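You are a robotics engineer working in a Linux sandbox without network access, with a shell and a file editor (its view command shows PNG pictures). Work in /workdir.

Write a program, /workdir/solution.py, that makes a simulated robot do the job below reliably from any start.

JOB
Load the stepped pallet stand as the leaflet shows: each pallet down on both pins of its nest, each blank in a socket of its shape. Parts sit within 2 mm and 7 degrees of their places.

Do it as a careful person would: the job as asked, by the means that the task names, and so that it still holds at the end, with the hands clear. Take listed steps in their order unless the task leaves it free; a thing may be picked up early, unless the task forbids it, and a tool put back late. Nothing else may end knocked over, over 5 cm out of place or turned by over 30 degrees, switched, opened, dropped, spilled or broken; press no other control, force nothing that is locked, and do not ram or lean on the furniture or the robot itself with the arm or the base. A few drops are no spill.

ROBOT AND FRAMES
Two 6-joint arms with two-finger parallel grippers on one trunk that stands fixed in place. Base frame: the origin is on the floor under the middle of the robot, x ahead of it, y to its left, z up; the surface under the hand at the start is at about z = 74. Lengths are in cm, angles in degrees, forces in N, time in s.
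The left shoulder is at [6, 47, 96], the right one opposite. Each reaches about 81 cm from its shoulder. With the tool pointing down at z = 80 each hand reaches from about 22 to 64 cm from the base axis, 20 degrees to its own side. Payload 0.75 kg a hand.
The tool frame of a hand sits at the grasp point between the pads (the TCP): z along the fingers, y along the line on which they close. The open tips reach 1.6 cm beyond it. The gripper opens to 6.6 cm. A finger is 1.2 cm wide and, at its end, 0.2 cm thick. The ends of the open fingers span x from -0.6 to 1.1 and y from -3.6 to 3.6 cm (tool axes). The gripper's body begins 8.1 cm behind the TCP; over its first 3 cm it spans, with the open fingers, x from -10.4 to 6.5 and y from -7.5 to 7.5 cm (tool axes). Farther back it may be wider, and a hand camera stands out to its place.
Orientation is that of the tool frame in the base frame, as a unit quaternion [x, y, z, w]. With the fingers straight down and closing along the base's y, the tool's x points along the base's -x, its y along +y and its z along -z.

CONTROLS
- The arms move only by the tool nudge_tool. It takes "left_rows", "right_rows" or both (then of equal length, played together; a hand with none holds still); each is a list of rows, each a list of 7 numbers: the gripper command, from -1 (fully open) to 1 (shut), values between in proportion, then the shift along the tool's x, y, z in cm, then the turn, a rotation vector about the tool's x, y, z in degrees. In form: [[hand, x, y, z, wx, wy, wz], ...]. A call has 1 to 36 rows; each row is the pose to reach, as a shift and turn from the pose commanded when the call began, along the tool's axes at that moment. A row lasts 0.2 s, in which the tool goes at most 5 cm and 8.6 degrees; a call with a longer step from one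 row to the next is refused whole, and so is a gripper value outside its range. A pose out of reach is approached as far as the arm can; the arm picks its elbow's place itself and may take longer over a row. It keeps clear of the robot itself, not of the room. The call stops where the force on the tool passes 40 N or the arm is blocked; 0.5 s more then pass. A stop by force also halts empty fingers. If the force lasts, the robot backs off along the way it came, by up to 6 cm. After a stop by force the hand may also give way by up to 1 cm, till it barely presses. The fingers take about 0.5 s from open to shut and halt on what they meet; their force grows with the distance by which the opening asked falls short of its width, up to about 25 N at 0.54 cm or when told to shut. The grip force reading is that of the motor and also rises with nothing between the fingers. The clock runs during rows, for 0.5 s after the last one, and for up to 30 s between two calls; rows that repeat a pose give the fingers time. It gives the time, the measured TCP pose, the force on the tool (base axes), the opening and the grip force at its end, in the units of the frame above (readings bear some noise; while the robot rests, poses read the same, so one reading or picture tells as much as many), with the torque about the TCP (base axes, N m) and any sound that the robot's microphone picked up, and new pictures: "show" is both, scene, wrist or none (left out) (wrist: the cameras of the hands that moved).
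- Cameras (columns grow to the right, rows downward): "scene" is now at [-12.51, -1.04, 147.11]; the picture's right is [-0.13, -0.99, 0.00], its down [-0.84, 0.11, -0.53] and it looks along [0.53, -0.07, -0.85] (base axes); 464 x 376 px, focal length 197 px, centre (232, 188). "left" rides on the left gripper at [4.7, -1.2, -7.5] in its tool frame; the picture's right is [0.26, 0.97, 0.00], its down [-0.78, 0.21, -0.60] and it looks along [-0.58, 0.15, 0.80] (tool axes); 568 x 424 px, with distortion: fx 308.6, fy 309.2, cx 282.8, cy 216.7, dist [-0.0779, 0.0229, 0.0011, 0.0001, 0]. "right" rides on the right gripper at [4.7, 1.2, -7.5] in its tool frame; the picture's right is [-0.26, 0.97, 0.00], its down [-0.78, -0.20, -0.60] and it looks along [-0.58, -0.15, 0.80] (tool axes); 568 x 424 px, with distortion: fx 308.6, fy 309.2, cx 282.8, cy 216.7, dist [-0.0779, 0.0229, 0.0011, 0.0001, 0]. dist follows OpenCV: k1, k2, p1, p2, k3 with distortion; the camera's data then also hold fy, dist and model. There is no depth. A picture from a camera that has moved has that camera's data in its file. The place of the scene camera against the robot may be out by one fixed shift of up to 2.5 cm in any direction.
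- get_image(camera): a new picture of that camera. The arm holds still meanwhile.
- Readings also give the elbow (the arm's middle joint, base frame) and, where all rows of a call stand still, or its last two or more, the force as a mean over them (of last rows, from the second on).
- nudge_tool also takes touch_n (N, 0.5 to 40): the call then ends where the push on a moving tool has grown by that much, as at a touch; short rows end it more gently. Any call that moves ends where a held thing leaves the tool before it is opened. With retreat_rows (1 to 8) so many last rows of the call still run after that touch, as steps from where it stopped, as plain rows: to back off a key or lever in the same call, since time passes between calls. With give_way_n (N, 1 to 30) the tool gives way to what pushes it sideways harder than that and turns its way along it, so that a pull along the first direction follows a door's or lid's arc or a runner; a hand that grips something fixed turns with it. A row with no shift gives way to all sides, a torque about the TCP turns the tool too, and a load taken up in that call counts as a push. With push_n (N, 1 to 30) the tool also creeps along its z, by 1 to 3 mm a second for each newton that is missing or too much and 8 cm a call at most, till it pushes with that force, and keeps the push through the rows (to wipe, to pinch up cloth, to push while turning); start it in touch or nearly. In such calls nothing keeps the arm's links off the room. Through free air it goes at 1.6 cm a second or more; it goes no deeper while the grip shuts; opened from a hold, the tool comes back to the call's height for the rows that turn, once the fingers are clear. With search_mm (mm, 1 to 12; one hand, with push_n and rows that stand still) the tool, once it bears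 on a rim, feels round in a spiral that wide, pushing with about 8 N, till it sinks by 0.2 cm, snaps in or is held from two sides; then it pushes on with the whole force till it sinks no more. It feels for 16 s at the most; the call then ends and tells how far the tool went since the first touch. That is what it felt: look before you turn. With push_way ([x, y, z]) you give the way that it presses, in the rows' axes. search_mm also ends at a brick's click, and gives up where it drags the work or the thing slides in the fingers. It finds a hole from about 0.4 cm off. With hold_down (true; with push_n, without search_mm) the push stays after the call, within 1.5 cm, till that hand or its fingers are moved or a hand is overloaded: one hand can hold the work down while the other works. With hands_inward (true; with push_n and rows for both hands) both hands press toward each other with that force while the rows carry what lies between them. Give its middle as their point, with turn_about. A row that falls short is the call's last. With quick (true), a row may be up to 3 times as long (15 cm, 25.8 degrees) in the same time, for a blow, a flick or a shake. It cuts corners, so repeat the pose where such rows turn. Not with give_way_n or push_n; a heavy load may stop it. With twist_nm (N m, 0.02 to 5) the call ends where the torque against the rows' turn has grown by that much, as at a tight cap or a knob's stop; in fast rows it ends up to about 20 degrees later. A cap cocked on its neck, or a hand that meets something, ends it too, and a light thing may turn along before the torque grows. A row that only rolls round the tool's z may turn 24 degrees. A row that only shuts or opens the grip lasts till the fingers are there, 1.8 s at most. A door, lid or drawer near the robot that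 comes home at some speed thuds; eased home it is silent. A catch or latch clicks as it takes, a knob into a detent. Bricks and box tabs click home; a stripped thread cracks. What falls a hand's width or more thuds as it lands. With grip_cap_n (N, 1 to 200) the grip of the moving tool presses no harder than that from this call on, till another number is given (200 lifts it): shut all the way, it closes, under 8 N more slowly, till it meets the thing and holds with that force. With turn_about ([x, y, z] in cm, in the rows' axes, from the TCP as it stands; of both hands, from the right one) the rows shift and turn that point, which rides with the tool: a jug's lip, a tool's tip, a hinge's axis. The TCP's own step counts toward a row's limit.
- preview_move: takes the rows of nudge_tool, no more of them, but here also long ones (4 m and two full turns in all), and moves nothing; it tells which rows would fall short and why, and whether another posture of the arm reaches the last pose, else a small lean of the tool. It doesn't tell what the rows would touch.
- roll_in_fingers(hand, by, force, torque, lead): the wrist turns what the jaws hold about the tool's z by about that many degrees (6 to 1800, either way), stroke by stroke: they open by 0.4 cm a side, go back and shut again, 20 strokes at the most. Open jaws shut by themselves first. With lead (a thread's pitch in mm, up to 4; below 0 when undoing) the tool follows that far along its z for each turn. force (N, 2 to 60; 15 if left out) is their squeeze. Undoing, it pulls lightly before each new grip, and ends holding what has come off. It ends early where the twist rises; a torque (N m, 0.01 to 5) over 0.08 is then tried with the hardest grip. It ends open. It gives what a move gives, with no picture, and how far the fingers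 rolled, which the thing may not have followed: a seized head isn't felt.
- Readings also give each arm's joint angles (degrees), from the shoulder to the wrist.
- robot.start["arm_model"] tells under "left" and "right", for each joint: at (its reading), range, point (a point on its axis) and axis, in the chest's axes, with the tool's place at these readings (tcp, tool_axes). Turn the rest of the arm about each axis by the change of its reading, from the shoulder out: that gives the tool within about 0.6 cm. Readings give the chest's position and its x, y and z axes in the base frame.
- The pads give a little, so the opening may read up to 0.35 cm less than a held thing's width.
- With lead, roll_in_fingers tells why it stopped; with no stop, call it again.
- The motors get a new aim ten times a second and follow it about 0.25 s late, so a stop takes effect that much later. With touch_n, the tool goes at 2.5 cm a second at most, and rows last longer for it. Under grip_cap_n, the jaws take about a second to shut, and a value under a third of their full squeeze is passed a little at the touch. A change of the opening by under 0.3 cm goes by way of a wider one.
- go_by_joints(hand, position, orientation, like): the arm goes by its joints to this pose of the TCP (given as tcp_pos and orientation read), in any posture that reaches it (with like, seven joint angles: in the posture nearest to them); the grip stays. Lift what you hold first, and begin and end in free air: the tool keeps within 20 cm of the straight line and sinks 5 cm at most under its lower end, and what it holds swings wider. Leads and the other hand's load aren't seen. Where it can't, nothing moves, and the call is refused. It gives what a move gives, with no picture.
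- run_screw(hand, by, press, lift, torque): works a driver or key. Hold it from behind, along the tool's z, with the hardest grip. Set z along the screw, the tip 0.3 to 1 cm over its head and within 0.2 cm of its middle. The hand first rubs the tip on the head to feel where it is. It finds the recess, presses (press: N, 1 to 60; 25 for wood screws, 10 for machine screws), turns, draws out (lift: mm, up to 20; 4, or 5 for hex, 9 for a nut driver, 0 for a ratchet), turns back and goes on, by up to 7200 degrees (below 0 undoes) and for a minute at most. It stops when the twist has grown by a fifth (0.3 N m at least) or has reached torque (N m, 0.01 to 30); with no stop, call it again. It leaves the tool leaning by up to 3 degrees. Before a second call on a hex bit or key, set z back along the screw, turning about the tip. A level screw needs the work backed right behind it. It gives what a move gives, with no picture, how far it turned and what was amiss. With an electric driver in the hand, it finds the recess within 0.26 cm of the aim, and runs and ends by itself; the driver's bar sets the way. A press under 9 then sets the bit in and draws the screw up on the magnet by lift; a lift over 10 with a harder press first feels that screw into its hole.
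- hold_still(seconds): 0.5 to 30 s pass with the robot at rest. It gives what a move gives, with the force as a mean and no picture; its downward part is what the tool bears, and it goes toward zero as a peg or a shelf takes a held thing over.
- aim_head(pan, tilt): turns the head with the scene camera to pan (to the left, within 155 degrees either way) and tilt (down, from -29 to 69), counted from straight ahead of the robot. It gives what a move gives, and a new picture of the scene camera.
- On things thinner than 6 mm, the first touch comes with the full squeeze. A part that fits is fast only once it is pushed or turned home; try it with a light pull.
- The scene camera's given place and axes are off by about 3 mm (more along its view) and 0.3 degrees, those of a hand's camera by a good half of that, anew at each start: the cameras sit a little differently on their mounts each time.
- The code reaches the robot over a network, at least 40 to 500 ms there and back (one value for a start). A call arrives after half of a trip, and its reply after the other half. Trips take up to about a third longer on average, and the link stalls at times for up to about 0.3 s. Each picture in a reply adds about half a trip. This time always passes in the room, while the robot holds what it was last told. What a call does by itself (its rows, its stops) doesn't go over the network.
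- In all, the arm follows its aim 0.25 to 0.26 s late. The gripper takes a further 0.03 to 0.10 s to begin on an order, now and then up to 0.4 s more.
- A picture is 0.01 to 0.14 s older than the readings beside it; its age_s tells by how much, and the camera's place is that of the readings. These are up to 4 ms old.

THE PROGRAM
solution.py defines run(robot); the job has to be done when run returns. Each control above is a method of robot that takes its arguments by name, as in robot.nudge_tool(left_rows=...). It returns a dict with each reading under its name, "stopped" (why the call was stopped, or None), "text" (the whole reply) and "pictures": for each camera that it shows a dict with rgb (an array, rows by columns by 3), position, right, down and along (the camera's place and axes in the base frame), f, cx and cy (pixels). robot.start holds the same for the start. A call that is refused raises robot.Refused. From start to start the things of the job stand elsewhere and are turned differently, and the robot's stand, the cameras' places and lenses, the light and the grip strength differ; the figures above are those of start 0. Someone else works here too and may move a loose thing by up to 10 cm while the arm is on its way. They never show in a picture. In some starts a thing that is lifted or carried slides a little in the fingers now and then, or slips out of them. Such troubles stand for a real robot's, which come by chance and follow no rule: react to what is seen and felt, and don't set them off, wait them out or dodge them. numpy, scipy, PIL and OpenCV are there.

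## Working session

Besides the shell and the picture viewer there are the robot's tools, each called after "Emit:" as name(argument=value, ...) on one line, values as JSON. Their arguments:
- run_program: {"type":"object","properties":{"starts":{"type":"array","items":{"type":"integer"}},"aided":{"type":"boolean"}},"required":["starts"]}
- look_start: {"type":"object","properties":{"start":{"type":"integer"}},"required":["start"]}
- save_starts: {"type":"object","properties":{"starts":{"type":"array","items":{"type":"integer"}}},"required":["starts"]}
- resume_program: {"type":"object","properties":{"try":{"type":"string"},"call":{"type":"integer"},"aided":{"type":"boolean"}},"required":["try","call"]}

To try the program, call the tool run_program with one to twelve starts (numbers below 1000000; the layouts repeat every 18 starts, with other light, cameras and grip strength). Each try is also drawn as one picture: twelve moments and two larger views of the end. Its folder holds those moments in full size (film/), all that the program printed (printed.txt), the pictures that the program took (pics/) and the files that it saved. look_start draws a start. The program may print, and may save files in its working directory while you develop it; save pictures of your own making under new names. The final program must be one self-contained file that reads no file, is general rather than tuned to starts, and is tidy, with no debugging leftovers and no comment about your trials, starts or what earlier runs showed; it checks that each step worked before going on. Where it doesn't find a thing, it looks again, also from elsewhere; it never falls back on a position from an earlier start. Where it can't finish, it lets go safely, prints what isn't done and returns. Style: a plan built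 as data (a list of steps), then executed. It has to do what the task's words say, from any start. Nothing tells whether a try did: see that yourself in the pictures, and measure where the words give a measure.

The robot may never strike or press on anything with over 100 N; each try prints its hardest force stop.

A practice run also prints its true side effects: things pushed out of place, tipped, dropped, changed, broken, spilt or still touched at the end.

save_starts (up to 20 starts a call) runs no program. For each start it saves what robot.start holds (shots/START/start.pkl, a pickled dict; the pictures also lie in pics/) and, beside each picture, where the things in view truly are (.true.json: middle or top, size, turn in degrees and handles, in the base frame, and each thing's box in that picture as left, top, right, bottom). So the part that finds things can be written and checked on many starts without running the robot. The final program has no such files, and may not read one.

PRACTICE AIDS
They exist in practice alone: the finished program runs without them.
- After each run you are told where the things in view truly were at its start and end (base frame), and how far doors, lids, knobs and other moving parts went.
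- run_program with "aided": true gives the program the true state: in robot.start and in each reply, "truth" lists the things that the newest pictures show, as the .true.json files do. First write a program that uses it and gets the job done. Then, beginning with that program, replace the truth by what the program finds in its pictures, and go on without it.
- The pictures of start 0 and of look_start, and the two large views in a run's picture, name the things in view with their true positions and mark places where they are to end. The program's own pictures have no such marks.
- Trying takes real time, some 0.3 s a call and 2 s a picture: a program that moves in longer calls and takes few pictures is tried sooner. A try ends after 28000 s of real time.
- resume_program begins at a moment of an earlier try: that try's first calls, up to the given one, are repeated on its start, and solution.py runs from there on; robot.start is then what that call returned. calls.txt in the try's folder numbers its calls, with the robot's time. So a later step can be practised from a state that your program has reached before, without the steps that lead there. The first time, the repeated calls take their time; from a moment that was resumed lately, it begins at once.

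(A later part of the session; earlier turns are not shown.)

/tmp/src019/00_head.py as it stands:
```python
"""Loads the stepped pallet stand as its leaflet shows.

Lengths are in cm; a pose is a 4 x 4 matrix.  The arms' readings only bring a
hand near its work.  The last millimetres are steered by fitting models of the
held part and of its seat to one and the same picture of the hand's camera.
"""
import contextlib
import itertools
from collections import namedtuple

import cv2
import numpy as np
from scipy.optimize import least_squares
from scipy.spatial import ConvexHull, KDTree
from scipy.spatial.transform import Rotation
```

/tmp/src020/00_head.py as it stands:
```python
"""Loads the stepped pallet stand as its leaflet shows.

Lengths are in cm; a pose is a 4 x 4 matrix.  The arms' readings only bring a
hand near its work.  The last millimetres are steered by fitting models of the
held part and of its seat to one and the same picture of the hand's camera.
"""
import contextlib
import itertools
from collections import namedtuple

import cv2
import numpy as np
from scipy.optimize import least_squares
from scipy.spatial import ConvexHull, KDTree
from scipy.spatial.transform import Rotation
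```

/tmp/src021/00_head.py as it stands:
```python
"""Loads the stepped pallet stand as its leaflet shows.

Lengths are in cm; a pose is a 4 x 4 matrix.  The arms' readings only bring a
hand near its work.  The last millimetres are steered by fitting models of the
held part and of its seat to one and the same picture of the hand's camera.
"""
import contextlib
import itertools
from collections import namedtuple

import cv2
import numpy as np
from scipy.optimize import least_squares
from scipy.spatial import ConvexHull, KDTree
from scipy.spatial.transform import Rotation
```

```bash
cd /workdir && cat final.sh build.sh && grep -E "INJECT|TROUBLE|LOST|DOUBT|FAILED" runs/021_start*/out.txt | cut -c1-220 | head -80
```

```text
#!/bin/sh
# clean build
cd /workdir; (cat src/00_head.py; for f in src/[1-9]*.py; do echo; echo; grep -v '# DEV$' $f; done) > solution.py; python3 dev/lint.py solution.py
awk 'length>120{print FILENAME": "FNR": "length}' solution.py; wc -l solution.py
#!/bin/sh
# usage: build.sh [extra files]  -> development build
cd /workdir; (cat src/00_head.py dev/tracer.py; for f in src/[1-9]*.py "$@"; do echo; echo; cat $f; done) > solution.py; python3 dev/lint.py solution.py
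runs/021_start55/out.txt:188 393 TROUBLE the right arm stopped (its fingers are empty) 
runs/021_start55/out.txt:189 396 LOST green [ 25.51 -19.97  80.73]
runs/021_start55/out.txt:479 945 INJECTED aluminium (0, 0) [ 0.35 -0.   -0.  ] [ -0.   -25.43   0.01]
runs/021_start55/out.txt:482 949 TROUBLE the part does not sit right 
runs/021_start55/out.txt:483 952 LOST aluminium [ 28.28 -30.25  81.43]
runs/021_start55/out.txt:515 1027 DOUBTED []
runs/021_start56/out.txt:49 140 TROUBLE the right arm stopped (its fingers are empty) 
runs/021_start56/out.txt:50 142 LOST red [ 57.17 -16.37  81.18]
runs/021_start56/out.txt:231 521 TROUBLE the right arm stopped (its fingers are empty) 
runs/021_start56/out.txt:232 524 LOST blue [28.32  4.68 81.17]
runs/021_start56/out.txt:406 886 INJECTED aluminium (2, 2) [-0.35  0.   -0.  ] [ 0.24 21.23 -0.08]
runs/021_start56/out.txt:409 890 TROUBLE the part does not sit right 
runs/021_start56/out.txt:410 892 LOST aluminium [ 46.09 -25.23  88.19]
runs/021_start56/out.txt:629 1288 DOUBTED []
runs/021_start58/out.txt:104 235 TROUBLE the fingers met something 
runs/021_start58/out.txt:105 236 TROUBLE the right arm stopped (stopped in row 3 (right hand): the force on the tool passed its limit at 40 N (the readings are from after the stop); the commanded pose is now the measured
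runs/021_start58/out.txt:106 239 LOST red [ 54.63 -11.22  75.4 ]
runs/021_start58/out.txt:362 754 TROUBLE the part is not where it was 
runs/021_start58/out.txt:363 757 LOST steel [ 56.87 -50.56  75.77]
runs/021_start58/out.txt:459 944 INJECTED aluminium (1, 1) [ 0.35 -0.   -0.  ] [ -0.05 -23.5    0.  ]
runs/021_start58/out.txt:462 949 TROUBLE the part does not sit right 
runs/021_start58/out.txt:463 952 LOST aluminium [ 37.19 -30.41  84.6 ]
runs/021_start58/out.txt:602 1225 DOUBTED []
runs/021_start60/out.txt:76 178 TROUBLE the part is not where it was 
runs/021_start60/out.txt:77 182 LOST green [28.11  3.22 75.29]
runs/021_start60/out.txt:403 742 INJECTED aluminium (1, 1) [-0.35  0.01 -0.  ] [ 0.36 23.27  0.  ]
runs/021_start60/out.txt:406 746 TROUBLE the part does not sit right 
runs/021_start60/out.txt:407 749 LOST aluminium [ 37.79 -30.51  85.1 ]
runs/021_start60/out.txt:576 1023 DOUBTED []
runs/021_start61/out.txt:448 762 INJECTED aluminium (1, 1) [ 0.35  0.   -0.  ] [  0.18 -23.77   0.22]
runs/021_start61/out.txt:451 766 TROUBLE the part does not sit right 
runs/021_start61/out.txt:452 768 LOST aluminium [ 38.06 -24.64  85.28]
runs/021_start61/out.txt:536 900 TROUBLE the right arm stopped (its fingers are empty) 
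runs/021_start61/out.txt:537 902 LOST brass [ 47.82 -27.99  91.82]
runs/021_start61/out.txt:661 1184 DOUBTED []
runs/021_start63/out.txt:410 781 TROUBLE the right arm stopped (its fingers are empty) 
runs/021_start63/out.txt:411 783 LOST aluminium [ 42.81 -47.43  80.48]
runs/021_start63/out.txt:568 1034 TROUBLE the right arm stopped (its fingers are empty) 
runs/021_start63/out.txt:569 1036 LOST steel [ 39.18 -34.54  78.18]
runs/021_start63/out.txt:659 1190 INJECTED aluminium (0, 0) [-0.35 -0.01  0.  ] [-0.39 21.33  0.14]
runs/021_start63/out.txt:662 1194 TROUBLE the part does not sit right 
runs/021_start63/out.txt:663 1197 LOST aluminium [30.02 -4.61 81.93]
runs/021_start63/out.txt:715 1295 TROUBLE it is not clear how the part lies in the fingers 
runs/021_start63/out.txt:764 1386 DOUBTED []
runs/021_start64/out.txt:516 1101 DOUBTED []
runs/021_start65/out.txt:160 368 TROUBLE the part is not under the hand 
runs/021_start65/out.txt:161 371 LOST red [36.65 -9.41 75.3 ]
runs/021_start65/out.txt:358 774 INJECTED aluminium (2, 2) [ 0.35  0.   -0.  ] [  0.03 -22.14   0.04]
runs/021_start65/out.txt:361 778 TROUBLE the part does not sit right 
runs/021_start65/out.txt:362 780 LOST aluminium [ 55.63 -40.34  87.97]
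runs/021_start65/out.txt:367 798 TROUBLE the part is not where it was 
runs/021_start65/out.txt:368 804 LOST aluminium [ 55.79 -39.98  87.51]
runs/021_start65/out.txt:525 1328 TROUBLE it is not clear how the part lies in the fingers 
runs/021_start65/out.txt:537 1363 TROUBLE the part is not where it was 
runs/021_start65/out.txt:538 1368 LOST aluminium [ 48.95 -64.42  75.95]
runs/021_start65/out.txt:559 1436 TROUBLE the part is not where it was 
runs/021_start65/out.txt:560 1439 LOST aluminium [ 39.32 -19.64  81.18]
runs/021_start65/out.txt:570 1467 TROUBLE the part is not where it was 
runs/021_start65/out.txt:571 1471 LOST aluminium [ 54.82 -36.24  84.14]
runs/021_start65/out.txt:693 1718 INJECTED aluminium (1, 1) [-0.35 -0.    0.  ] [-0.19 27.47 -0.04]
runs/021_start65/out.txt:696 1723 TROUBLE the part does not sit right 
runs/021_start65/out.txt:697 1726 LOST aluminium [ 47.99 -29.86  85.1 ]
runs/021_start65/out.txt:838 1989 DOUBTED []
runs/021_start67/out.txt:319 688 INJECTED aluminium (2, 2) [-0.35  0.   -0.  ] [ 0.04 24.63 -0.09]
runs/021_start67/out.txt:322 692 TROUBLE the part does not sit right 
runs/021_start67/out.txt:323 695 LOST aluminium [ 46.46 -39.97  88.02]
runs/021_start67/out.txt:444 935 INJECTED aluminium (1, 1) [ 0.    0.35 -0.  ] [21.28 -0.05  0.17]
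runs/021_start67/out.txt:447 939 TROUBLE the part does not sit right 
runs/021_start67/out.txt:448 942 LOST aluminium [ 37.86 -30.08  84.83]
runs/021_start67/out.txt:595 1257 INJECTED aluminium (0, 0) [-0.   -0.35  0.  ] [-25.81   0.26  -0.03]
runs/021_start67/out.txt:598 1261 TROUBLE the part does not sit right 
runs/021_start67/out.txt:599 1264 LOST aluminium [ 29.44 -19.86  81.72]
runs/021_start67/out.txt:639 1343 DOUBTED []
runs/021_start68/out.txt:534 950 INJECTED aluminium (1, 1) [-0.   -0.35  0.  ] [-22.13   0.02  -0.04]
runs/021_start68/out.txt:537 954 TROUBLE the part does not sit right 
runs/021_start68/out.txt:538 956 LOST aluminium [ 47.63 -14.63  84.97]
runs/021_start68/out.txt:653 1155 INJECTED aluminium (0, 0) [ 0.35 -0.   -0.  ] [ -0.19 -21.15   0.02]
runs/021_start68/out.txt:656 1159 TROUBLE the part does not sit right 
runs/021_start68/out.txt:657 1162 LOST aluminium [39.44 -4.92 82.16]
runs/021_start68/out.txt:706 1254 DOUBTED []
```

```bash
cd /workdir && wc -l src/* && diff -r src /tmp/src021 && echo same; ls runs | tail -25
```

```text
    15 src/00_head.py
   185 src/10_geometry.py
   197 src/20_models.py
   183 src/30_vision.py
    97 src/35_find.py
   298 src/40_arm.py
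   149 src/45_room.py
   235 src/50_parts.py
   219 src/55_world.py
   142 src/60_grasp.py
   194 src/70_scout.py
   287 src/80_loader.py
    43 src/90_run.py
  2244 total
same
019_start49
019_start52
019_start53
020_start1001
020_start1002
020_start1003
020_start1004
020_start1005
020_start1006
020_start1007
020_start1008
020_start1009
020_start1010
020_start1011
020_start1012
021_start55
021_start56
021_start58
021_start60
021_start61
021_start63
021_start64
021_start65
021_start67
021_start68
```

```bash
cd /workdir && sed -n 92,112p runs/021_start58/out.txt | cut -c1-420; echo ------; sed -n 520,575p runs/021_start65/out.txt | cut -c1-200
```

```text
85 197   sight [-0.16  0.02 -3.08] [-0.67  1.51  0.3 ] [4.5, 1.3, 2.5]
87 200   hold 0.64 409 [ 0.09 -0.02  0.06  0.28 -0.69 -0.01] 3.31
87 200   look right 0.78 444 [-0.08  0.01 -0.02 -0.19 -0.3  -0.28]
87 200   sight [-0.05 -0.09 -2.39] [-0.94  2.07  0.23] [2.0, -0.2, 3.4]
89 203   hold 0.65 410 [ 0.09 -0.01  0.07  0.07 -0.55 -0.05] 3.31
89 203   look right 0.76 493 [-0.1  -0.01  0.   -0.18 -0.36 -0.27]
89 203   sight [ 0.39 -0.04 -1.87] [-0.29 -0.51 -0.22] [-10.8, -3.7, -2.4]
91 205   hold 0.64 410 [ 0.09 -0.    0.05  0.   -0.56 -0.01] 3.31
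91 205   look right 0.76 436 [-0.12 -0.04 -0.02 -0.17 -0.45 -0.3 ]
91 205   sight [ 0.03 -0.02 -1.69] [-0.3   0.03 -0.01] [-10.7, -3.5, 0.8]
92 208   entered 0.24
93 211   WIGGLED 0.37
94 214   down -0.05
95 214   hold 0.67 390 [ 0.11 -0.    0.04 -0.08 -0.18  0.12] 3.31
95 214   look right 0.75 335 [-0.14 -0.04  0.04 -0.29 -0.35 -0.33]
95 214   sight [-0.03 -0.03 -0.05] [-0.17 -0.02  0.2 ] [-5.0, -2.0, 15.1]
98 218   look right 0.76 495 [-0.13  0.    0.01 -0.23 -0.45 -0.28]
98 218   seated green (2, 1) [ 0.02  0.01  0.08 -0.09 -0.26 -0.11] 0.05 0.69 446 0.96
98 218 STEP seat the pallet of nest C-1
98 218 PICK red (2, 0) right [ 54.36 -11.47  75.73] cost 12.93 slop 0 width 4.60 opening 6.40 lean 0.93
101 228   look right 0.71 531 [-0.05 -0.31 -0.18 -0.14  0.05 -0.35]
------
562 1445   look right 0.74 1284 [-0.07 -0.01  0.01  0.09 -0.11 -0.04]
564 1449   look right 0.73 4885 [ 0.01  0.04 -0.   -0.14  0.07 -0.03]
566 1454   look right 0.79 154 [-0.08  0.16  0.15 -0.23 -0.21 -0.05]
568 1460   look right 0.71 2260 [ 0.05  0.06  0.03 -0.36  0.16  0.04]
568 1460 PICK aluminium (2, 2) right [ 54.82 -36.24  84.14] cost 17.47 slop 0 width 3.00 opening 4.80 lean 10.06
570 1467   look right 0.72 2269 [ 0.03  0.   -0.03 -0.09  0.11  0.07]
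570 1467   hover [0. 0. 0. 0. 0. 0.] 0.00 1.00
570 1467 TROUBLE the part is not where it was 
571 1471 LOST aluminium [ 54.82 -36.24  84.14]
573 1476   look right 0.71 5118 [-0.01  0.03 -0.01 -0.04  0.04  0.01]
573 1476 PICK aluminium (2, 2) right [ 55.25 -35.69  82.83] cost 37.57 slop 0 width 3.40 opening 4.20 lean 20.18
575 1488   look right 0.71 1523 [-0.02 -0.01 -0.01  0.1   0.17  0.05]
575 1488   hover [ 0.04 -0.02  0.05  1.74 -0.25  0.52] 2.39 0.87
577 1492   look right 0.69 933 [-0.03 -0.01 -0.03  0.12  0.17  0.08]
577 1492   close [ 0.    0.01  0.08 -0.03 -0.08  0.38] 0.79 142
579 1496   shut 3.32 [ 0.02  0.11  0.03 -0.15  0.36 -0.03]
581 1498   hold 0.84 113 [ 0.02 -0.03 -0.04 -0.11 -0.14 -0.03] 3.32
581 1498   look right 0.70 834 [-0.04 -0.01 -0.02  0.06  0.13  0.05]
581 1498 PUT False [38.   -5.   75.17] cost 22.67 opening 5.20 lean 20.00
584 1509   hold 0.84 113 [ 0.01 -0.05  0.   -0.21 -0.12 -0.27] 3.32
584 1509   look right
585 1512   lowered 0.28
588 1516   look right
588 1516 PICK aluminium (2, 2) right [ 49.33 -67.09  75.88] cost 12.55 slop 0 width 2.20 opening 4.00 lean 1.20
590 1524   look right
590 1524   hover [-0.1  -0.01  0.2   0.67  0.99 -0.11] 2.60 1.00
592 1528   look right
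592 1528   close [-0.01  0.   -0.02  0.34 -0.06 -0.13] 0.85 125
594 1532   shut 2.10 [ 0.14  0.14 -0.04  0.22 -0.15 -0.02]
596 1534   hold 0.76 106 [-0.05 -0.04 -0.06 -0.03  0.19 -0.19] 2.10
596 1534   slid? 0.76 0.76 106 115 [-0.11 -0.06  0.03 -0.89  1.9   0.19]
596 1534   look right
596 1534 PUT True [ 55.71 -40.    86.57] cost 2.30 opening 4.00 lean 0.00
599 1544   hold 0.85 108 [-0.05 -0.04 -0.08 -0.42  0.32  0.  ] 2.10
599 1544   look right 0.71 1826 [ 0.01  0.03 -0.01 -0.08  0.01  0.03]
599 1544   sight [ 0.05  0.28 -3.32] [0.96 0.06 0.12] [15.9, 1.0, -2.9]
601 1547   hold 0.86 107 [-0.04 -0.03 -0.09 -0.29  0.1  -0.17] 2.10
601 1547   look right 0.70 1734 [ 0.    0.02 -0.01 -0.05 -0.05  0.01]
601 1547   sight [-0.17 -0.02 -3.07] [ 0.02  1.   -0.39] [10.3, 0.7, 1.4]
603 1550   hold 0.85 107 [-0.05 -0.03 -0.07 -0.32  0.22 -0.13] 2.10
603 1550   look right 0.71 1682 [ 0.01 -0.01 -0.04 -0.06  0.02  0.02]
603 1550   sight [-0.06 -0.01 -2.17] [0.08 1.22 0.04] [5.5, 1.2, 3.3]
604 1553   entered 0.51
605 1555   down -0.04
606 1555   hold 0.85 73 [-0.07 -0.06 -0.06 -0.33  0.1   0.49] 2.10
606 1555   look right 0.70 1483 [-0.06  0.02 -0.01 -0.05 -0.   -0.11]
606 1555   sight [-0.06 -0.05  0.01] [-0.12  1.57  0.75] [-1.3, 0.1, 7.7]
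609 1561   look right 0.70 2283 [-0.03  0.02 -0.02 -0.05 -0.1  -0.08]
609 1561   seated aluminium (2, 2) [ 0.02  0.04 -0.02 -0.01  0.11  0.22] 0.04 0.91 104 0.12
609 1561 STEP seat the blank of nest C-2
609 1561 PICK steel (2, 1) right [ 35.26 -60.07  76.05] cost 10.66 slop 0 width 2.20 opening 4.00 lean 0.58
611 1568   look right
611 1568   hover [ 0.06  0.02  0.3   0.03  0.41 -0.51] 1.57 1.00
613 1573   look right
613 1573   close [ 0.03 -0.06 -0.19  0.07 -0.15  0.41] 0.79 102
615 1577   shut 2.13 [-0.01 -0.04 -0.04 -0.14  0.01  0.06]
```

```bash
cd /workdir && ./final.sh && cat src/00_head.py src/40_arm.py
```

```text
attr? suppress 2225
attr? query 1265
unused: []
2241 solution.py
"""Loads the stepped pallet stand as its leaflet shows.

Lengths are in cm; a pose is a 4 x 4 matrix.  The arms' readings only bring a
hand near its work.  The last millimetres are steered by fitting models of the
held part and of its seat to one and the same picture of the hand's camera.
"""
import contextlib
import itertools
from collections import namedtuple

import cv2
import numpy as np
from scipy.optimize import least_squares
from scipy.spatial import ConvexHull, KDTree
from scipy.spatial.transform import Rotation
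# ------------------------------------------------------------------ the arms

FINGERS_DOWN = pose(turn=(0, 180, 0))


def twists(axes, centres, point):
    """How a point moves and turns for a degree about each of some axes; one column each."""
    return np.vstack([np.radians(np.cross(axes, point - centres)).T, np.transpose(axes)])


class Linkage:
    """The joints of one arm, counted the same way round on both sides."""

    def __init__(self, model, chest):
        points, at = np.array(model["point"]) + chest, model["at"]
        upper = points[3] - points[1]
        self.shoulder = points[1]
        self.upper, self.fore = norm(upper), norm(points[5] - points[3])
        self.hand = norm(np.array(model["tcp"]) + chest - points[5])
        ahead = np.cross(model["axis"][1], Z)
        self.crank = np.degrees(np.arctan2(upper @ ahead, upper[2])) - at[1]
        self.low, self.high = np.delete(np.array(model["range"]), 2, axis=0).T

    def links(self, q):
        """The frames of the six joints and of the tool."""
        turns = np.radians(np.asarray(q) + [0, self.crank, -self.crank, 0, 0, 0])
        steps = np.tile(np.eye(4), (7, *turns.shape[:-1], 1, 1))
        for k, (i, j) in enumerate(((0, 1), (2, 0), (2, 0), (0, 1), (2, 0), (0, 1))):
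            steps[k, ..., i, i] = steps[k, ..., j, j] = np.cos(turns[..., k])
            steps[k, ..., j, i], steps[k, ..., i, j] = np.sin(turns[..., k]), -np.sin(turns[..., k])
        for k, shift in ((0, self.shoulder), (2, self.upper * Z), (4, self.fore * Z), (6, self.hand * Z)):
            steps[k, ..., :3, 3] = shift
        return list(itertools.accumulate(steps, np.matmul))

    def tool(self, q):
        return self.links(q)[-1]

    def slopes(self, q, point):
        """How a point that rides with the tool moves and turns for a degree of each joint."""
        frames = np.array(self.links(q)[:6])
        return twists(frames[range(6), :3, (2, 1, 1, 2, 1, 2)], frames[:, :3, 3], point)

    def angles(self, tools):
        """Joint angles for tool poses, with the elbow up and the wrist bent down."""
        out = tools[..., :3, 3] - self.hand * tools[..., :3, 2] - self.shoulder
        span = norm(out)
        swing = np.arctan2(out[..., 1], out[..., 0])
        cosine = (span ** 2 - self.upper ** 2 - self.fore ** 2) / (2 * self.upper * self.fore)
        elbow = np.arccos(np.clip(cosine, -1, 1))
        lean = (np.arctan2(norm(out[..., :2]), out[..., 2])
                - np.arctan2(self.fore * np.sin(elbow), self.upper + self.fore * np.cos(elbow)))
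        side = np.stack([-np.sin(swing), np.cos(swing), 0 * swing], axis=-1)
        along = np.cross(side, Z) * np.sin(lean + elbow)[..., None] + Z * np.cos(lean + elbow)[..., None]
        wrist = np.stack([np.cross(side, along), side, along], axis=-2) @ tools[..., :3, :3]
        q = np.stack([swing, lean, elbow, np.arctan2(wrist[..., 1, 2], wrist[..., 0, 2]),
                      np.arccos(np.clip(wrist[..., 2, 2], -1, 1)),
                      np.arctan2(wrist[..., 2, 1], -wrist[..., 2, 0])], axis=-1)
        return np.degrees(q) + [0, -self.crank, self.crank, 0, 0, 0]

    def leeway(self, tools, offsets):
        """Degrees left to the nearest joint stop, straight elbow or straight wrist."""
        q = self.angles(tools) - offsets
        low = np.maximum(self.low, [-120, -90, self.crank + 10, -100, 12, -180])
        high = np.minimum(self.high, [120, 180, 165, 100, 180, 180])
        return np.minimum(q - low, high - q).min(axis=-1)

    def forearm(self, tools):
        """Points under the forearm."""
        frames = self.links(self.angles(tools))
        elbow, wrist = frames[2][..., None, :3, 3], frames[4][..., None, :3, 3]
        return wrist + np.linspace(0.1, 0.7, 7)[:, None] * (elbow - wrist) - 3.5 * Z


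class Eye:
    """A hand's camera: where it sits on the tool, and what the fingers hide from it."""

    def __init__(self, view, tool, opening):
        self.lens = view
        self.listed = inverse(tool) @ view.read
        fit = view.fit(finger_outlines(opening), inverse(self.listed), [0.3] * 3 + [0.01] * 3, (24, 12, 6, 3))
        self.mount = inverse(fit.pose) if fit.share > 0.5 else self.listed
        self.share = fit.share  # DEV
        columns, rows = (np.arange(1.5, size, 4) for size in view.size)
        self.grid = (len(rows), len(columns))
        self.sights = carry(self.mount, 30 * view.rays(np.stack(np.meshgrid(columns, rows), axis=-1)))
        self.masks = {}
        fingers = view.rgb[~widened(self.free(opening), 10)] + 0.5
        self.white = np.median(fingers / fingers.mean(axis=1, keepdims=True), axis=0)

    def free(self, opening):
        """Which pixels the fingers leave free."""
        opening = round(opening * 20) / 20
        if opening not in self.masks:
            hidden = fingers_shape(opening).hides(self.sights, self.mount[:3, 3], 0.03)
            hidden = cv2.resize(hidden.reshape(self.grid).astype(np.float32), tuple(self.lens.size))
            self.masks[opening] = blurred(hidden, 2) < 0.15
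        return self.masks[opening]

    def sees(self, points, opening, border=8):
        """Which points, given in the tool's frame, come into the picture."""
        seen = carry(inverse(self.mount), points)
        self.lens.free = self.free(opening)
        return (seen[..., 2] > 3) & self.lens.shows(self.lens.pixels(seen), border)


class Calibration:
    """The stand's place and the errors of both arms' readings, from sights of the stand."""

    ARM = {"left": slice(4, 16), "right": slice(16, 28)}
    DOUBT = np.r_[50, 50, 0.5, 50, np.tile(np.r_[1.2, 0.8, 0.8, 3.5, 2, 2.5, [0.04] * 3, [0.2] * 3], 2)]
    NOISE = np.diag(np.square([0.04] * 3 + [0.08] * 3))

    def __init__(self, bench):
        self.prior = np.r_[40, 0, bench, np.zeros(25)]
        self.values = self.prior.copy()
        self.sights = {side: [] for side in self.ARM}

    @property
    def stand(self):
        return pose(self.values[:3], self.values[3] * Z)

    def offsets(self, arm):
        return self.values[self.ARM[arm.side]][:6]

    def mount(self, arm):
        shift, turn = self.values[self.ARM[arm.side]][6:].reshape(2, 3)
        return pose(TIP + shift, turn) @ pose(-TIP) @ arm.eye.mount

    def add(self, arm, fit):
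        sights = self.sights[arm.side]
        sights.append((arm, arm.joints, fit))
        if len(sights) > 14:
            postures = np.array([joints for _, joints, _ in sights])
            apart = norm(postures[:, None] - postures) + np.tril(np.full((len(sights),) * 2, np.inf))
            del sights[apart.min(axis=1).argmin()]
        for tolerance in (1e4, 1e3, 100, 20, 20) if len(sights) < 5 else (20, 20):
            self._refine(tolerance)

    def _refine(self, tolerance):
        knowledge = np.diag(self.DOUBT ** -2)
        pull = knowledge @ (self.prior - self.values)
        stand = self.stand
        for arm, joints, fit in itertools.chain(*self.sights.values()):
            joints = joints + self.offsets(arm)
            tip = arm.linkage.tool(joints) @ pose(TIP)
            seen = stand @ inverse(fit.pose) @ inverse(self.mount(arm)) @ pose(TIP)
            miss = np.r_[gap(tip, seen)]
            by_stand = np.c_[np.eye(6, 3), twists(np.eye(3), stand[:3, 3], seen[:3, 3])]
            slope = np.zeros((6, len(self.values)))
            slope[:, :4] = -by_stand[:, [0, 1, 2, 5]]
            by_joints, by_mount = arm.linkage.slopes(joints, tip[:3, 3]), np.kron(np.eye(2), tip[:3, :3])
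            slope[:, self.ARM[arm.side]] = np.c_[by_joints, by_mount]
            trust = np.linalg.inv(by_stand @ fit.spread @ by_stand.T * 4 + self.NOISE)
            trust /= 1 + miss @ trust @ miss / tolerance
            knowledge = knowledge + slope.T @ trust @ slope
            pull = pull + slope.T @ trust @ miss
        self.values = self.values + np.linalg.solve(knowledge, pull)


class Trouble(Exception):
    """A step did not go as meant."""


class Arm:
    """Moves one hand.  The poses that it takes and gives are true ones, not readings."""

    WIDEST = 6.6
    FRICTION = np.array([0.12, 0.64, 0.24, 0.12, 0.11, 0.06])  # degrees by which a joint trails its command
    SAG = 0.025 * np.eye(6)[1]  # degrees for each cm that the wrist is out from the shoulder

    def __init__(self, robot, side, calibration):
        self.robot, self.side, self.calibration = robot, side, calibration
        self.linkage = Linkage(robot.start["arm_model"][side], np.array(robot.start["chest position"]))
        self.reply = robot.start
        self.joints = self.linkage.angles(self.reading())
        self.eye = Eye(View(robot.start["pictures"][side]), self.reading(), self.opening)
        self.command, self.drag, self.touching = self.joints, np.zeros(6), False
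        self.grip = -1.0
        self.load = None  # the part in the fingers
        self.hold, self.hold_share = None, 0.0  # its pose in the tool's frame, and how well that was last seen
        self.holds = []  # that pose as it was taken, and after each slide

    def reading(self):
        turn = Rotation.from_quat(self.reply[f"{self.side}_orientation"]).as_rotvec(degrees=True)
        return pose(self.reply[f"{self.side}_tcp_pos"], turn)

    @property
    def opening(self):
        return self.reply[f"{self.side}_gripper_width"]

    @property
    def tool(self):
        return self.linkage.tool(self.joints + self.calibration.offsets(self))

    @property
    def mount(self):
        return self.calibration.mount(self)

    @property
    def camera(self):
        return self.tool @ self.mount

    def leeway(self, tools):
        return self.linkage.leeway(tools, self.calibration.offsets(self))

    def view(self, picture=None):
        view = View(picture or self.robot.get_image(camera=self.side)["pictures"][self.side])
        view.free, view.white = self.eye.free(self.opening), self.eye.white
        self.joints = self.linkage.angles(view.read @ inverse(self.eye.listed))
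        return view

    def commands(self, path):
        """What the joints must be told, against sag and friction, to go along a path of readings."""
        drags, extreme = [self.drag], path[0]
        for joints in path[1:]:
            drags.append(np.where(abs(joints - extreme) > 0.03, np.sign(joints - extreme), drags[-1]))
            extreme = np.where((joints - extreme) * drags[-1] > 0, joints, extreme)
        self.drag = drags[-1]
        out = norm((self.linkage.links(path)[4][:, :3, 3] - self.linkage.shoulder)[:, :2])
        commands = path + self.FRICTION * np.array(drags) - self.SAG * out[:, None]
        return np.vstack([self.command, commands]) if self.touching else commands

    def play(self, commands):
        """Sends one row for each command after the first, which is the present one."""
        for first in range(0, len(commands) - 1, 36):
            aims = self.linkage.tool(commands[first:first + 37])
            rows = [[self.grip, *step[:3, 3].tolist(), *turn_of(step).tolist()] for step in inverse(aims[0]) @ aims[1:]]
            self.reply = self.robot.nudge_tool(**{f"{self.side}_rows": rows})
            self.joints, self.command = self.linkage.angles(self.reading()), commands[-1]
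            stopped = self.reply["stopped"] or ("out of reach" if "out of reach" in self.reply["text"] else None)
            if self.load and self.opening < 0.8:
                self.load.pose, self.load, stopped = self.tool @ self.hold, None, "its fingers are empty"
            if stopped:
                self.touching = False
                raise Trouble(f"the {self.side} arm stopped ({stopped})")

    def follow(self, path, pace, settle):
        """Eases along a path of true joint angles."""
        if self.leeway(self.linkage.tool(path[-1])) < min(-6, self.leeway(self.tool) - 1.5):
            raise Trouble(f"the {self.side} arm does not reach")
        path = path - self.calibration.offsets(self)
        commands = self.commands(path)
        tools = self.linkage.tool(commands)
        turned = Rotation.from_matrix(tools[1:, :3, :3] @ tools[:-1, :3, :3].transpose(0, 2, 1))
        strides = np.max([norm(np.diff(tools[:, :3, 3], axis=0)) / 4.2, np.degrees(turned.magnitude()) / 7.8,
                          abs(np.diff(commands, axis=0)).max(axis=1) / 9], axis=0)
        progress = np.r_[0, np.cumsum(strides + 1e-6)] / pace
        for count in itertools.count(1):
            ticks = np.arange(count) + 0.5
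            speeds = np.minimum(1, np.minimum(ticks / 1.5, (count - ticks) / 2.5))
            if speeds.sum() >= progress[-1]:
                break
        marks = np.r_[0, np.cumsum(speeds) / speeds.sum(), np.ones(settle)] * progress[-1]
        self.touching = False
        self.play(np.array([np.interp(marks, progress, column) for column in commands.T]).T)
        trace("move", side=self.side, start=path[0], goal=path[-1], drag=self.drag, joints=self.joints, count=count, pace=pace)  # DEV

    def slide(self, goal, pace=0.4):
        """Moves the tool in a straight line through free air."""
        self.follow(self.linkage.angles(straight(self.tool, goal)), pace, 1)

    def lower(self, goal, pace=0.12):
        """Moves the tool gently toward a pose where it may touch; tells by how much it stays above it."""
        self.slide(goal, pace)
        self.touching = True
        return self.tool[2, 3] - goal[2, 3]

    def creep(self, point, shifts, turn=(0, 0, 0)):
        """Takes a point that rides with the tool through some small shifts, one to a row.

        The big joints stick most, so they only go on up or down, and the wrist does the steering.
        """
        slopes = self.linkage.slopes(self.joints + self.calibration.offsets(self), point)
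        means = np.c_[np.linalg.solve(slopes, np.eye(6)[2]), np.eye(6)[:, [0, 3, 4, 5]]]
        care = np.diag([50, 50, 25, 1, 1, 2.5])
        gains = means @ np.linalg.pinv(np.vstack([care @ slopes @ means, np.diag([0, 6, 1, 1, 1])]))[:, :6] @ care
        commands = [self.command]
        for step in np.diff(np.c_[shifts, np.tile(turn, (len(shifts), 1))] @ gains.T, axis=0, prepend=0):
            drag = np.where(abs(step) > 0.03, np.sign(step), self.drag)
            commands.append(commands[-1] + step + (drag - self.drag) * self.FRICTION * (0.4, 0, 0, 0.4, 0.4, 0.4))
            self.drag = drag
        self.touching = True
        self.play(np.array(commands))

    def set_opening(self, opening):
        """The opening that the fingers take with the next rows."""
        self.grip = float(np.clip(1 - 2 * opening / self.WIDEST, -1, 1))

    def jaws(self, opening):
        self.set_opening(opening)
        if abs(self.opening - min(opening, self.WIDEST)) > 0.15:
            self.play(np.array([self.command] * 3))


def straight(start, end):
    shift, turn = gap(start, end)
    count = 2 + int(norm(shift) / 0.7 + norm(turn) / 3)
    return np.array([moved(start, shift * part, turn * part) for part in np.linspace(0, 1, count)])
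```

```bash
cd /workdir && cat src/80_loader.py src/90_run.py
```

```text
# ------------------------------------------------------------------ handling the parts

Aim = namedtuple("Aim", "foot shift turn")  # the middle of a held part's underside, and its way to its seat


class Impasse(Trouble):
    """No way to go on has been found, even after a search."""


def descent(shift):
    """Rows that make the sideways part of a shift at once, and go down slowly."""
    count = 3 + int(abs(shift[2]) / 0.25)
    return np.linspace(shift * (1, 1, 1 / count), shift, count)


class Loader:
    """Picks the parts up and seats them."""

    def __init__(self, scout):
        self.scout, self.world = scout, scout.world
        self.faults = (Trouble, scout.robot.Refused, ValueError, RuntimeError, cv2.error)
        self.begun = None  # the part in work and the move that takes it

    def wanted(self, nest, is_blank):
        colour = self.scout.colours[nest]
        return BLANK_FOR[colour] if is_blank else colour

    def persist(self, stage):
        """Repeats a stage, and makes good what goes wrong in it, until it tells that all is done."""
        trouble, patience = Trouble("the work makes no headway"), 18
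        while patience > 0:
            patience -= 1
            try:
                self.recover()
                if stage():
                    return
            except self.faults as fault:
                trouble, patience = fault, patience - 4 * isinstance(fault, Impasse)
                log("TROUBLE", fault, "" if isinstance(fault, Trouble) else __import__("traceback").format_exc())  # DEV
        raise trouble

    def make_room(self):
        """Fetches out the parts that could not be reached past the loaded stand."""
        self.persist(lambda: not self.transfer([part for part in self.world.sure() if self.hemmed_in(part)]))

    def hemmed_in(self, part):
        relief = self.world.relief(self.world.loose(), 1 + part.kind.is_blank)
        return Planner(self.world, self.scout.arms, part, relief).table(part.pose[None]).min() == np.inf

    def load(self, nest, is_blank):
        name = self.wanted(nest, is_blank)
        self.persist(lambda: self.world.seated(name, nest) or self.advance(name, nest))

    def advance(self, name, nest):
        """Takes a part of some kind one stage toward a nest, or else takes away what hinders that."""
        if not self.world.sure(name):
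            self.scout.search([name])
        parts = self.world.sure(name) or sorted(self.world.loose(name), key=lambda part: part.proof)[-1:]
        urgent = [part for part in parts if self.world.on_stand(part) or self.hemmed_in(part)]
        neighbours = [other for other in self.world.sure()
                      if other.name != name and any(norm(other.middle - part.middle) < 10 for part in parts)]
        if not (self.transfer(urgent, nest) or self.transfer(parts, nest) or self.transfer(neighbours)):
            for part in parts:
                self.lose(part)
            raise Impasse(f"no {KINDS[name].name} can be taken")

    def choose(self, parts, nest):
        """The first move for the one of some parts that is best taken, and its planner."""
        planners = [Planner(self.world, self.scout.arms, part, self.world.relief([part])) for part in parts]
        for planner in planners if nest else ():
            planner.aim_at(nest)
        if all(planner.first_move().cost > 17 for planner in planners):
            for planner in planners:
                planner.allow_stops()
        for slop in (0, 8, 16, 24) if planners else ():
            move, planner = min(((planner.first_move(slop), planner) for planner in planners),
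                                key=lambda pair: pair[0].cost)
            if move.cost < np.inf:
                log("PICK", planner.part.name, nest, move.arm.side, planner.part.middle, "cost", move.cost, "slop", slop, "width", move.grasp.width, "opening", move.opening, "lean", 180 - tilt_of(move.goal @ move.grasp.tool))  # DEV
                return move, planner
        return None, None

    def transfer(self, parts, nest=None):
        """Takes one of some parts toward a nest, or to a free place; tells whether it saw a way to."""
        move, planner = self.choose(parts, nest)
        if move:
            self.begun = planner.part, move
            if self.pick(planner.part, move):
                self.put(planner, move, nest)
            self.begun = None
        return bool(move)

    def recover(self):
        """After a trouble, gets the working hand clear and empty, and looks for the part anew."""
        if not self.begun:
            return
        part, move = self.begun
        arm = move.arm
        if arm.load:
            arm.jaws(0)
        elif arm.opening > 0.3:
            arm.jaws(max(arm.opening + 0.5 * (arm.grip > 0.9), move.opening))
        arm.slide(raised(arm, arm.tool, 4), 0.25)
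        if arm.load:
            self.put(Planner(self.world, self.scout.arms, part, self.world.relief()), move, None)
        else:
            self.lose(part)
        self.begun = None

    def lose(self, part):
        log("LOST", part.name, part.middle)  # DEV
        if part in self.world.parts:
            self.world.parts.remove(part)
        self.world.strayed.add(part.name)
        self.scout.search([part.name], part.middle)

    def mishap(self, move, what):
        self.world.mishaps.append(move.goal @ move.grasp.tool)
        return Trouble(what)

    def pick(self, part, move):
        """Takes a part up, unless a closer look shows that the move has to be planned anew."""
        arm, grasp, planned = move.arm, move.grasp, part.pose
        askew = inverse(planned) @ move.goal
        self.scout.travel(arm, raised(arm, move.goal @ grasp.tool, 6))
        arm.jaws(max(arm.opening, move.opening))
        glance, part.clarity = self.scout.glance(arm), 0.0
        self.world.update(glance)
        shift, turn = gap(planned, part.pose)
        log("  hover", np.r_[shift, turn], part.clarity, glance.in_view(part.name, planned))  # DEV
        missed = not part.clarity and glance.in_view(part.name, planned) > 0.6
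        if missed and glance.pinpoint(part.name, planned).share < 0.6:
            raise self.mishap(move, "the part is not where it was")
        if norm(shift) > 1.2 or norm(turn) > 12:
            return False
        tool = part.pose @ askew @ grasp.tool
        arm.set_opening(move.opening)
        arm.slide(raised(arm, tool, carry(part.pose, part.kind.corners)[:, 2].max() - carry(tool, TIP)[2] + 0.7
                         + abs(tool[2, 1]) * move.opening / 2), 0.25)
        glance = self.scout.glance(arm)
        if any(self.sits(part, nest, glance) for nest in NESTS if self.wanted(nest, part.kind.is_blank) == part.name):
            return False
        guesses = part.pose, glance.follow(part.name, part.pose).pose
        fit = max((glance.pinpoint(part.name, guess) for guess in guesses), key=lambda fit: fit.share)
        log("  close", np.r_[gap(part.pose, fit.pose)], fit.share, fit.count)  # DEV
        if fit.share < 0.45:
            raise self.mishap(move, "the part is not under the hand")
        part.pose = levelled(part.kind, fit.pose) if is_flat(part.kind, fit.pose) else fit.pose
        if arm.lower(part.pose @ askew @ grasp.tool, 0.2) > 0.5:
            raise self.mishap(move, "the fingers met something")
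        arm.jaws(0)
        log("  shut", arm.opening, np.r_[gap(arm.tool, part.pose @ askew @ grasp.tool)])  # DEV
        if abs(arm.opening + 0.1 - grasp.width) > 0.3:
            raise self.mishap(move, "the fingers did not close on the part")
        self.world.parts = [other for other in self.world.parts if other is not part]
        shift, turn = gap(inverse(grasp.tool), inverse(arm.tool) @ part.pose @ askew)
        arm.load, arm.hold = part, moved(inverse(grasp.tool), shift * (1, 0, 1), turn * Y)
        arm.holds = [arm.hold]
        arm.slide(raised(arm, arm.tool, 2.5), 0.3)
        return True

    def put(self, planner, taking, nest):
        """Seats the held part or sets it down; where it was, if there is no better place."""
        self.scout.look(taking.arm)
        move, is_seat = planner.next_move(taking.arm, taking.grasp)
        move = move or taking
        log("PUT", is_seat, move.goal[:3, 3], "cost", move.cost, "opening", move.opening, "lean", 180 - tilt_of(move.goal @ move.grasp.tool))  # DEV
        if is_seat:
            self.insert(move, nest)
        else:
            self.set_down(move)

    def sight(self, arm, nest):
        """Looks at the held part and at its seat."""
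        hold = arm.hold
        _, camera = self.scout.look(arm)
        slide, swing = gap(hold, arm.hold)
        if arm.hold_share < 0.42 or (arm.load.kind.is_blank and (norm(swing) > 8 or slide[2] < -0.4)):
            raise Trouble("it is not clear how the part lies in the fingers")
        kind, place = arm.load.kind, camera @ inverse(arm.mount) @ arm.hold
        seat = kind.nearest_twin(self.world.stand @ self.world.seat(kind, nest), place)
        foot = -kind.depth(seat) * seat[2, :3]
        aim = Aim(carry(place, foot), carry(seat, foot) - carry(place, foot), gap(place, seat)[1])
        log("  sight", aim.shift, aim.turn, arm.reply[arm.side + "_wrist_force"])  # DEV
        return aim

    def line_up(self, arm, nest, depth):
        """Brings the held part to just over the mouth of its seat."""
        aim = self.sight(arm, nest)
        for clearance in (0.9, 0.5, 0.35, 0.28, 0.22, 0.2):
            shift = aim.shift + (depth + clearance) * Z
            if norm(aim.turn) > 2 or norm(shift[:2]) > 0.4:
                arm.slide(pose(aim.foot + shift, aim.turn) @ pose(-aim.foot) @ arm.tool, 0.2)
            else:
                arm.creep(aim.foot, descent(np.minimum(shift, (9, 9, 0))), aim.turn)
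            aim = self.sight(arm, nest)
            if norm(aim.shift[:2]) < 0.065 and norm(aim.turn) < 2 and clearance < 0.6:
                break
        if norm(aim.shift[:2]) > 0.4 or norm(aim.turn) > 4:
            raise Trouble("the part cannot be lined up with its seat")
        return aim

    def insert(self, move, nest):
        arm, part = move.arm, move.arm.load
        depth = SOCKET_DEPTH if part.kind.is_blank else PIN_HEIGHT
        self.scout.travel(arm, raised(arm, move.goal @ move.grasp.tool, depth + 2))
        for attempt in range(3):
            aim = self.line_up(arm, nest, depth)
            floor = arm.tool[2, 3] + aim.shift[2]
            arm.creep(aim.foot, descent(aim.shift + (depth - 0.7) * Z), aim.turn)
            log("  entered", depth - (arm.tool[2, 3] - floor))  # DEV
            for radius in (0.12, 0.22, 0.32)[:2 + attempt]:
                if arm.tool[2, 3] - floor > depth - 0.35:
                    arm.creep(aim.foot, np.vstack([at_height(polygon(radius, 12), -0.1), -0.1 * Z]))
                    log("  WIGGLED", depth - (arm.tool[2, 3] - floor))  # DEV
            if arm.tool[2, 3] - floor < depth - 0.25:
                arm.creep(aim.foot, descent((floor - arm.tool[2, 3] - 0.25) * Z))
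                log("  down", arm.tool[2, 3] - floor)  # DEV
                if self.sight(arm, nest).shift[2] > -0.35:
                    break
            arm.slide(moved(arm.tool, (floor + depth + 1.5 - arm.tool[2, 3]) * Z), 0.15)
        else:
            raise self.mishap(move, "the part does not go down into its seat")
        self.release(move)
        if not self.sits(part, nest, self.scout.glance(arm)):
            raise self.mishap(move, "the part does not sit right")

    def sits(self, part, nest, glance):
        """Whether a picture shows a part down in a nest; if so, it counts as seated there."""
        seat = self.world.stand @ self.world.seat(part.kind, nest)
        if norm(gap(seat, part.pose)[0]) > 2.5 or self.world.seated(part.name, nest) not in (None, part):
            return False
        others = [(self.world.loaded_stand(part), glance.back @ self.world.stand)]
        snug = glance.view.match(part.kind, glance.back @ seat, (0.03, 0.03, 0.01, 0.2, 0.2, 1.5), others)
        shift, turn = gap(seat, part.kind.nearest_twin(glance.pinpoint(part.name, seat, others).pose, seat))
        across = norm(np.cross(shift, unit(gap(glance.camera, seat)[0])))  # a picture tells little about distance
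        painted = glance.painted[glance.patch(part.name, seat) & glance.view.free]
        enough = (0.66 if part.kind.is_blank else 0.54) - 0.02 * min(self.world.failures(seat[:3, 3]), 5)
        log("  seated", part.name, nest, np.r_[shift, turn], across, snug.share, snug.count, painted.sum() / (len(painted) + 1))  # DEV
        if snug.count < 40 or snug.share < enough or (painted.mean() > 0.5) == part.kind.is_blank:
            return False
        if across > 0.15 or norm(shift) > 0.35 or norm(turn) > 6:
            return False
        if part.kind.is_blank and glance.lodged(part.kind, seat, others).share > snug.share - 0.02:
            return False
        part.pose, part.nest, part.proof = seat, nest, 1.0
        self.world.parts += [part] * (part not in self.world.parts)
        return True

    def release(self, move):
        arm, part = move.arm, move.arm.load
        part.pose, part.clarity, part.proof, arm.load = arm.tool @ arm.hold, 0.0, 1.0, None
        self.world.parts.append(part)
        arm.jaws(move.opening)
        clear = moved(arm.tool, 2.2 * Z)
        way = np.vstack([straight(arm.tool, clear), straight(clear, raised(arm, clear, 1.5))])
        arm.follow(arm.linkage.angles(way), 0.25, 1)

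    def set_down(self, move):
        arm, part = move.arm, move.arm.load
        self.scout.travel(arm, raised(arm, move.goal @ move.grasp.tool, 4))
        self.world.update(self.scout.glance(arm))
        spot = carry(move.goal, part.kind.middle)
        if any(norm(other.middle - spot) < part.kind.radius + 1 for other in self.world.sure()):
            raise Trouble("the place is not free any more")
        short = arm.lower(moved(move.goal @ inverse(arm.hold), -0.3 * Z), 0.15)
        log("  lowered", short)  # DEV
        if short > 2.5:
            raise self.mishap(move, "the part does not come down on the bench")
        self.release(move)
        self.world.update(self.scout.glance(arm))

    def inspect(self):
        """Looks the whole stand over, and loads anew what is not seen to sit right."""
        doubted = [part for part in self.world.parts if part.nest]

        def study(glance):
            doubted[:] = [part for part in doubted if not self.sits(part, part.nest, glance)]

        for detail, side in ((9, -X), (9, Y), (9, -Y), (14, Z)):
            if doubted:
                points, facing = np.array([part.middle + 3.5 * Z for part in doubted]), unit(side + 0.2 * Z)
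                self.scout.scan(points, np.ones(len(points)), detail, 1, lambda: not doubted, study, facing)
        log("DOUBTED", [(part.name, part.nest) for part in doubted])  # DEV
        for part in sorted(doubted, key=lambda part: part.kind.is_blank):
            nest, part.nest = part.nest, None
            self.load(nest, part.kind.is_blank)
# ------------------------------------------------------------------ the plan

Step = namedtuple("Step", "what action arguments", defaults=[()])


def plan(scout, loader):
    """The steps of the job: all pallets, then all blanks, each from the top step down."""
    steps = [Step("find the stand", scout.find_stand),
             Step("calibrate the arms", scout.calibrate),
             Step("read the leaflet", scout.read_leaflet),
             Step("find the parts", scout.take_stock)]
    for sort in ("pallet", "blank"):
        steps.append(Step("fetch out hemmed-in parts", loader.make_room))
        for row, column in NESTS[::-1]:
            steps.append(Step(f"seat the {sort} of nest {'ABC'[row]}-{column + 1}",
                              loader.load, ((row, column), sort == "blank")))
    steps.append(Step("inspect the stand", loader.inspect))
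    return steps + [Step(f"withdraw the {arm.side} hand", scout.park, (arm,)) for arm in scout.arms]


def give_up(scout, loader):
    """Sets down what is held and takes the hands away, as far as that can be done."""
    for step in [Step("let go", loader.recover)] * 3 + [Step("withdraw", scout.park, (arm,)) for arm in scout.arms]:
        with contextlib.suppress(*loader.faults):
            step.action(*step.arguments)


def run(robot):
    cv2.setNumThreads(1)
    robot = _Rec(robot)  # DEV
    scout = Scout(robot)
    loader = Loader(scout)
    steps = plan(scout, loader)
    for done, step in enumerate(steps):
        log("STEP", step.what)  # DEV
        try:
            step.action(*step.arguments)
        except loader.faults as fault:
            log("FAILED", __import__("traceback").format_exc())  # DEV
            give_up(scout, loader)
            print(f"Stopped: {fault}. Not done: " + "; ".join(left.what for left in steps[done:]))
            return
    print("The stand is loaded.")
```

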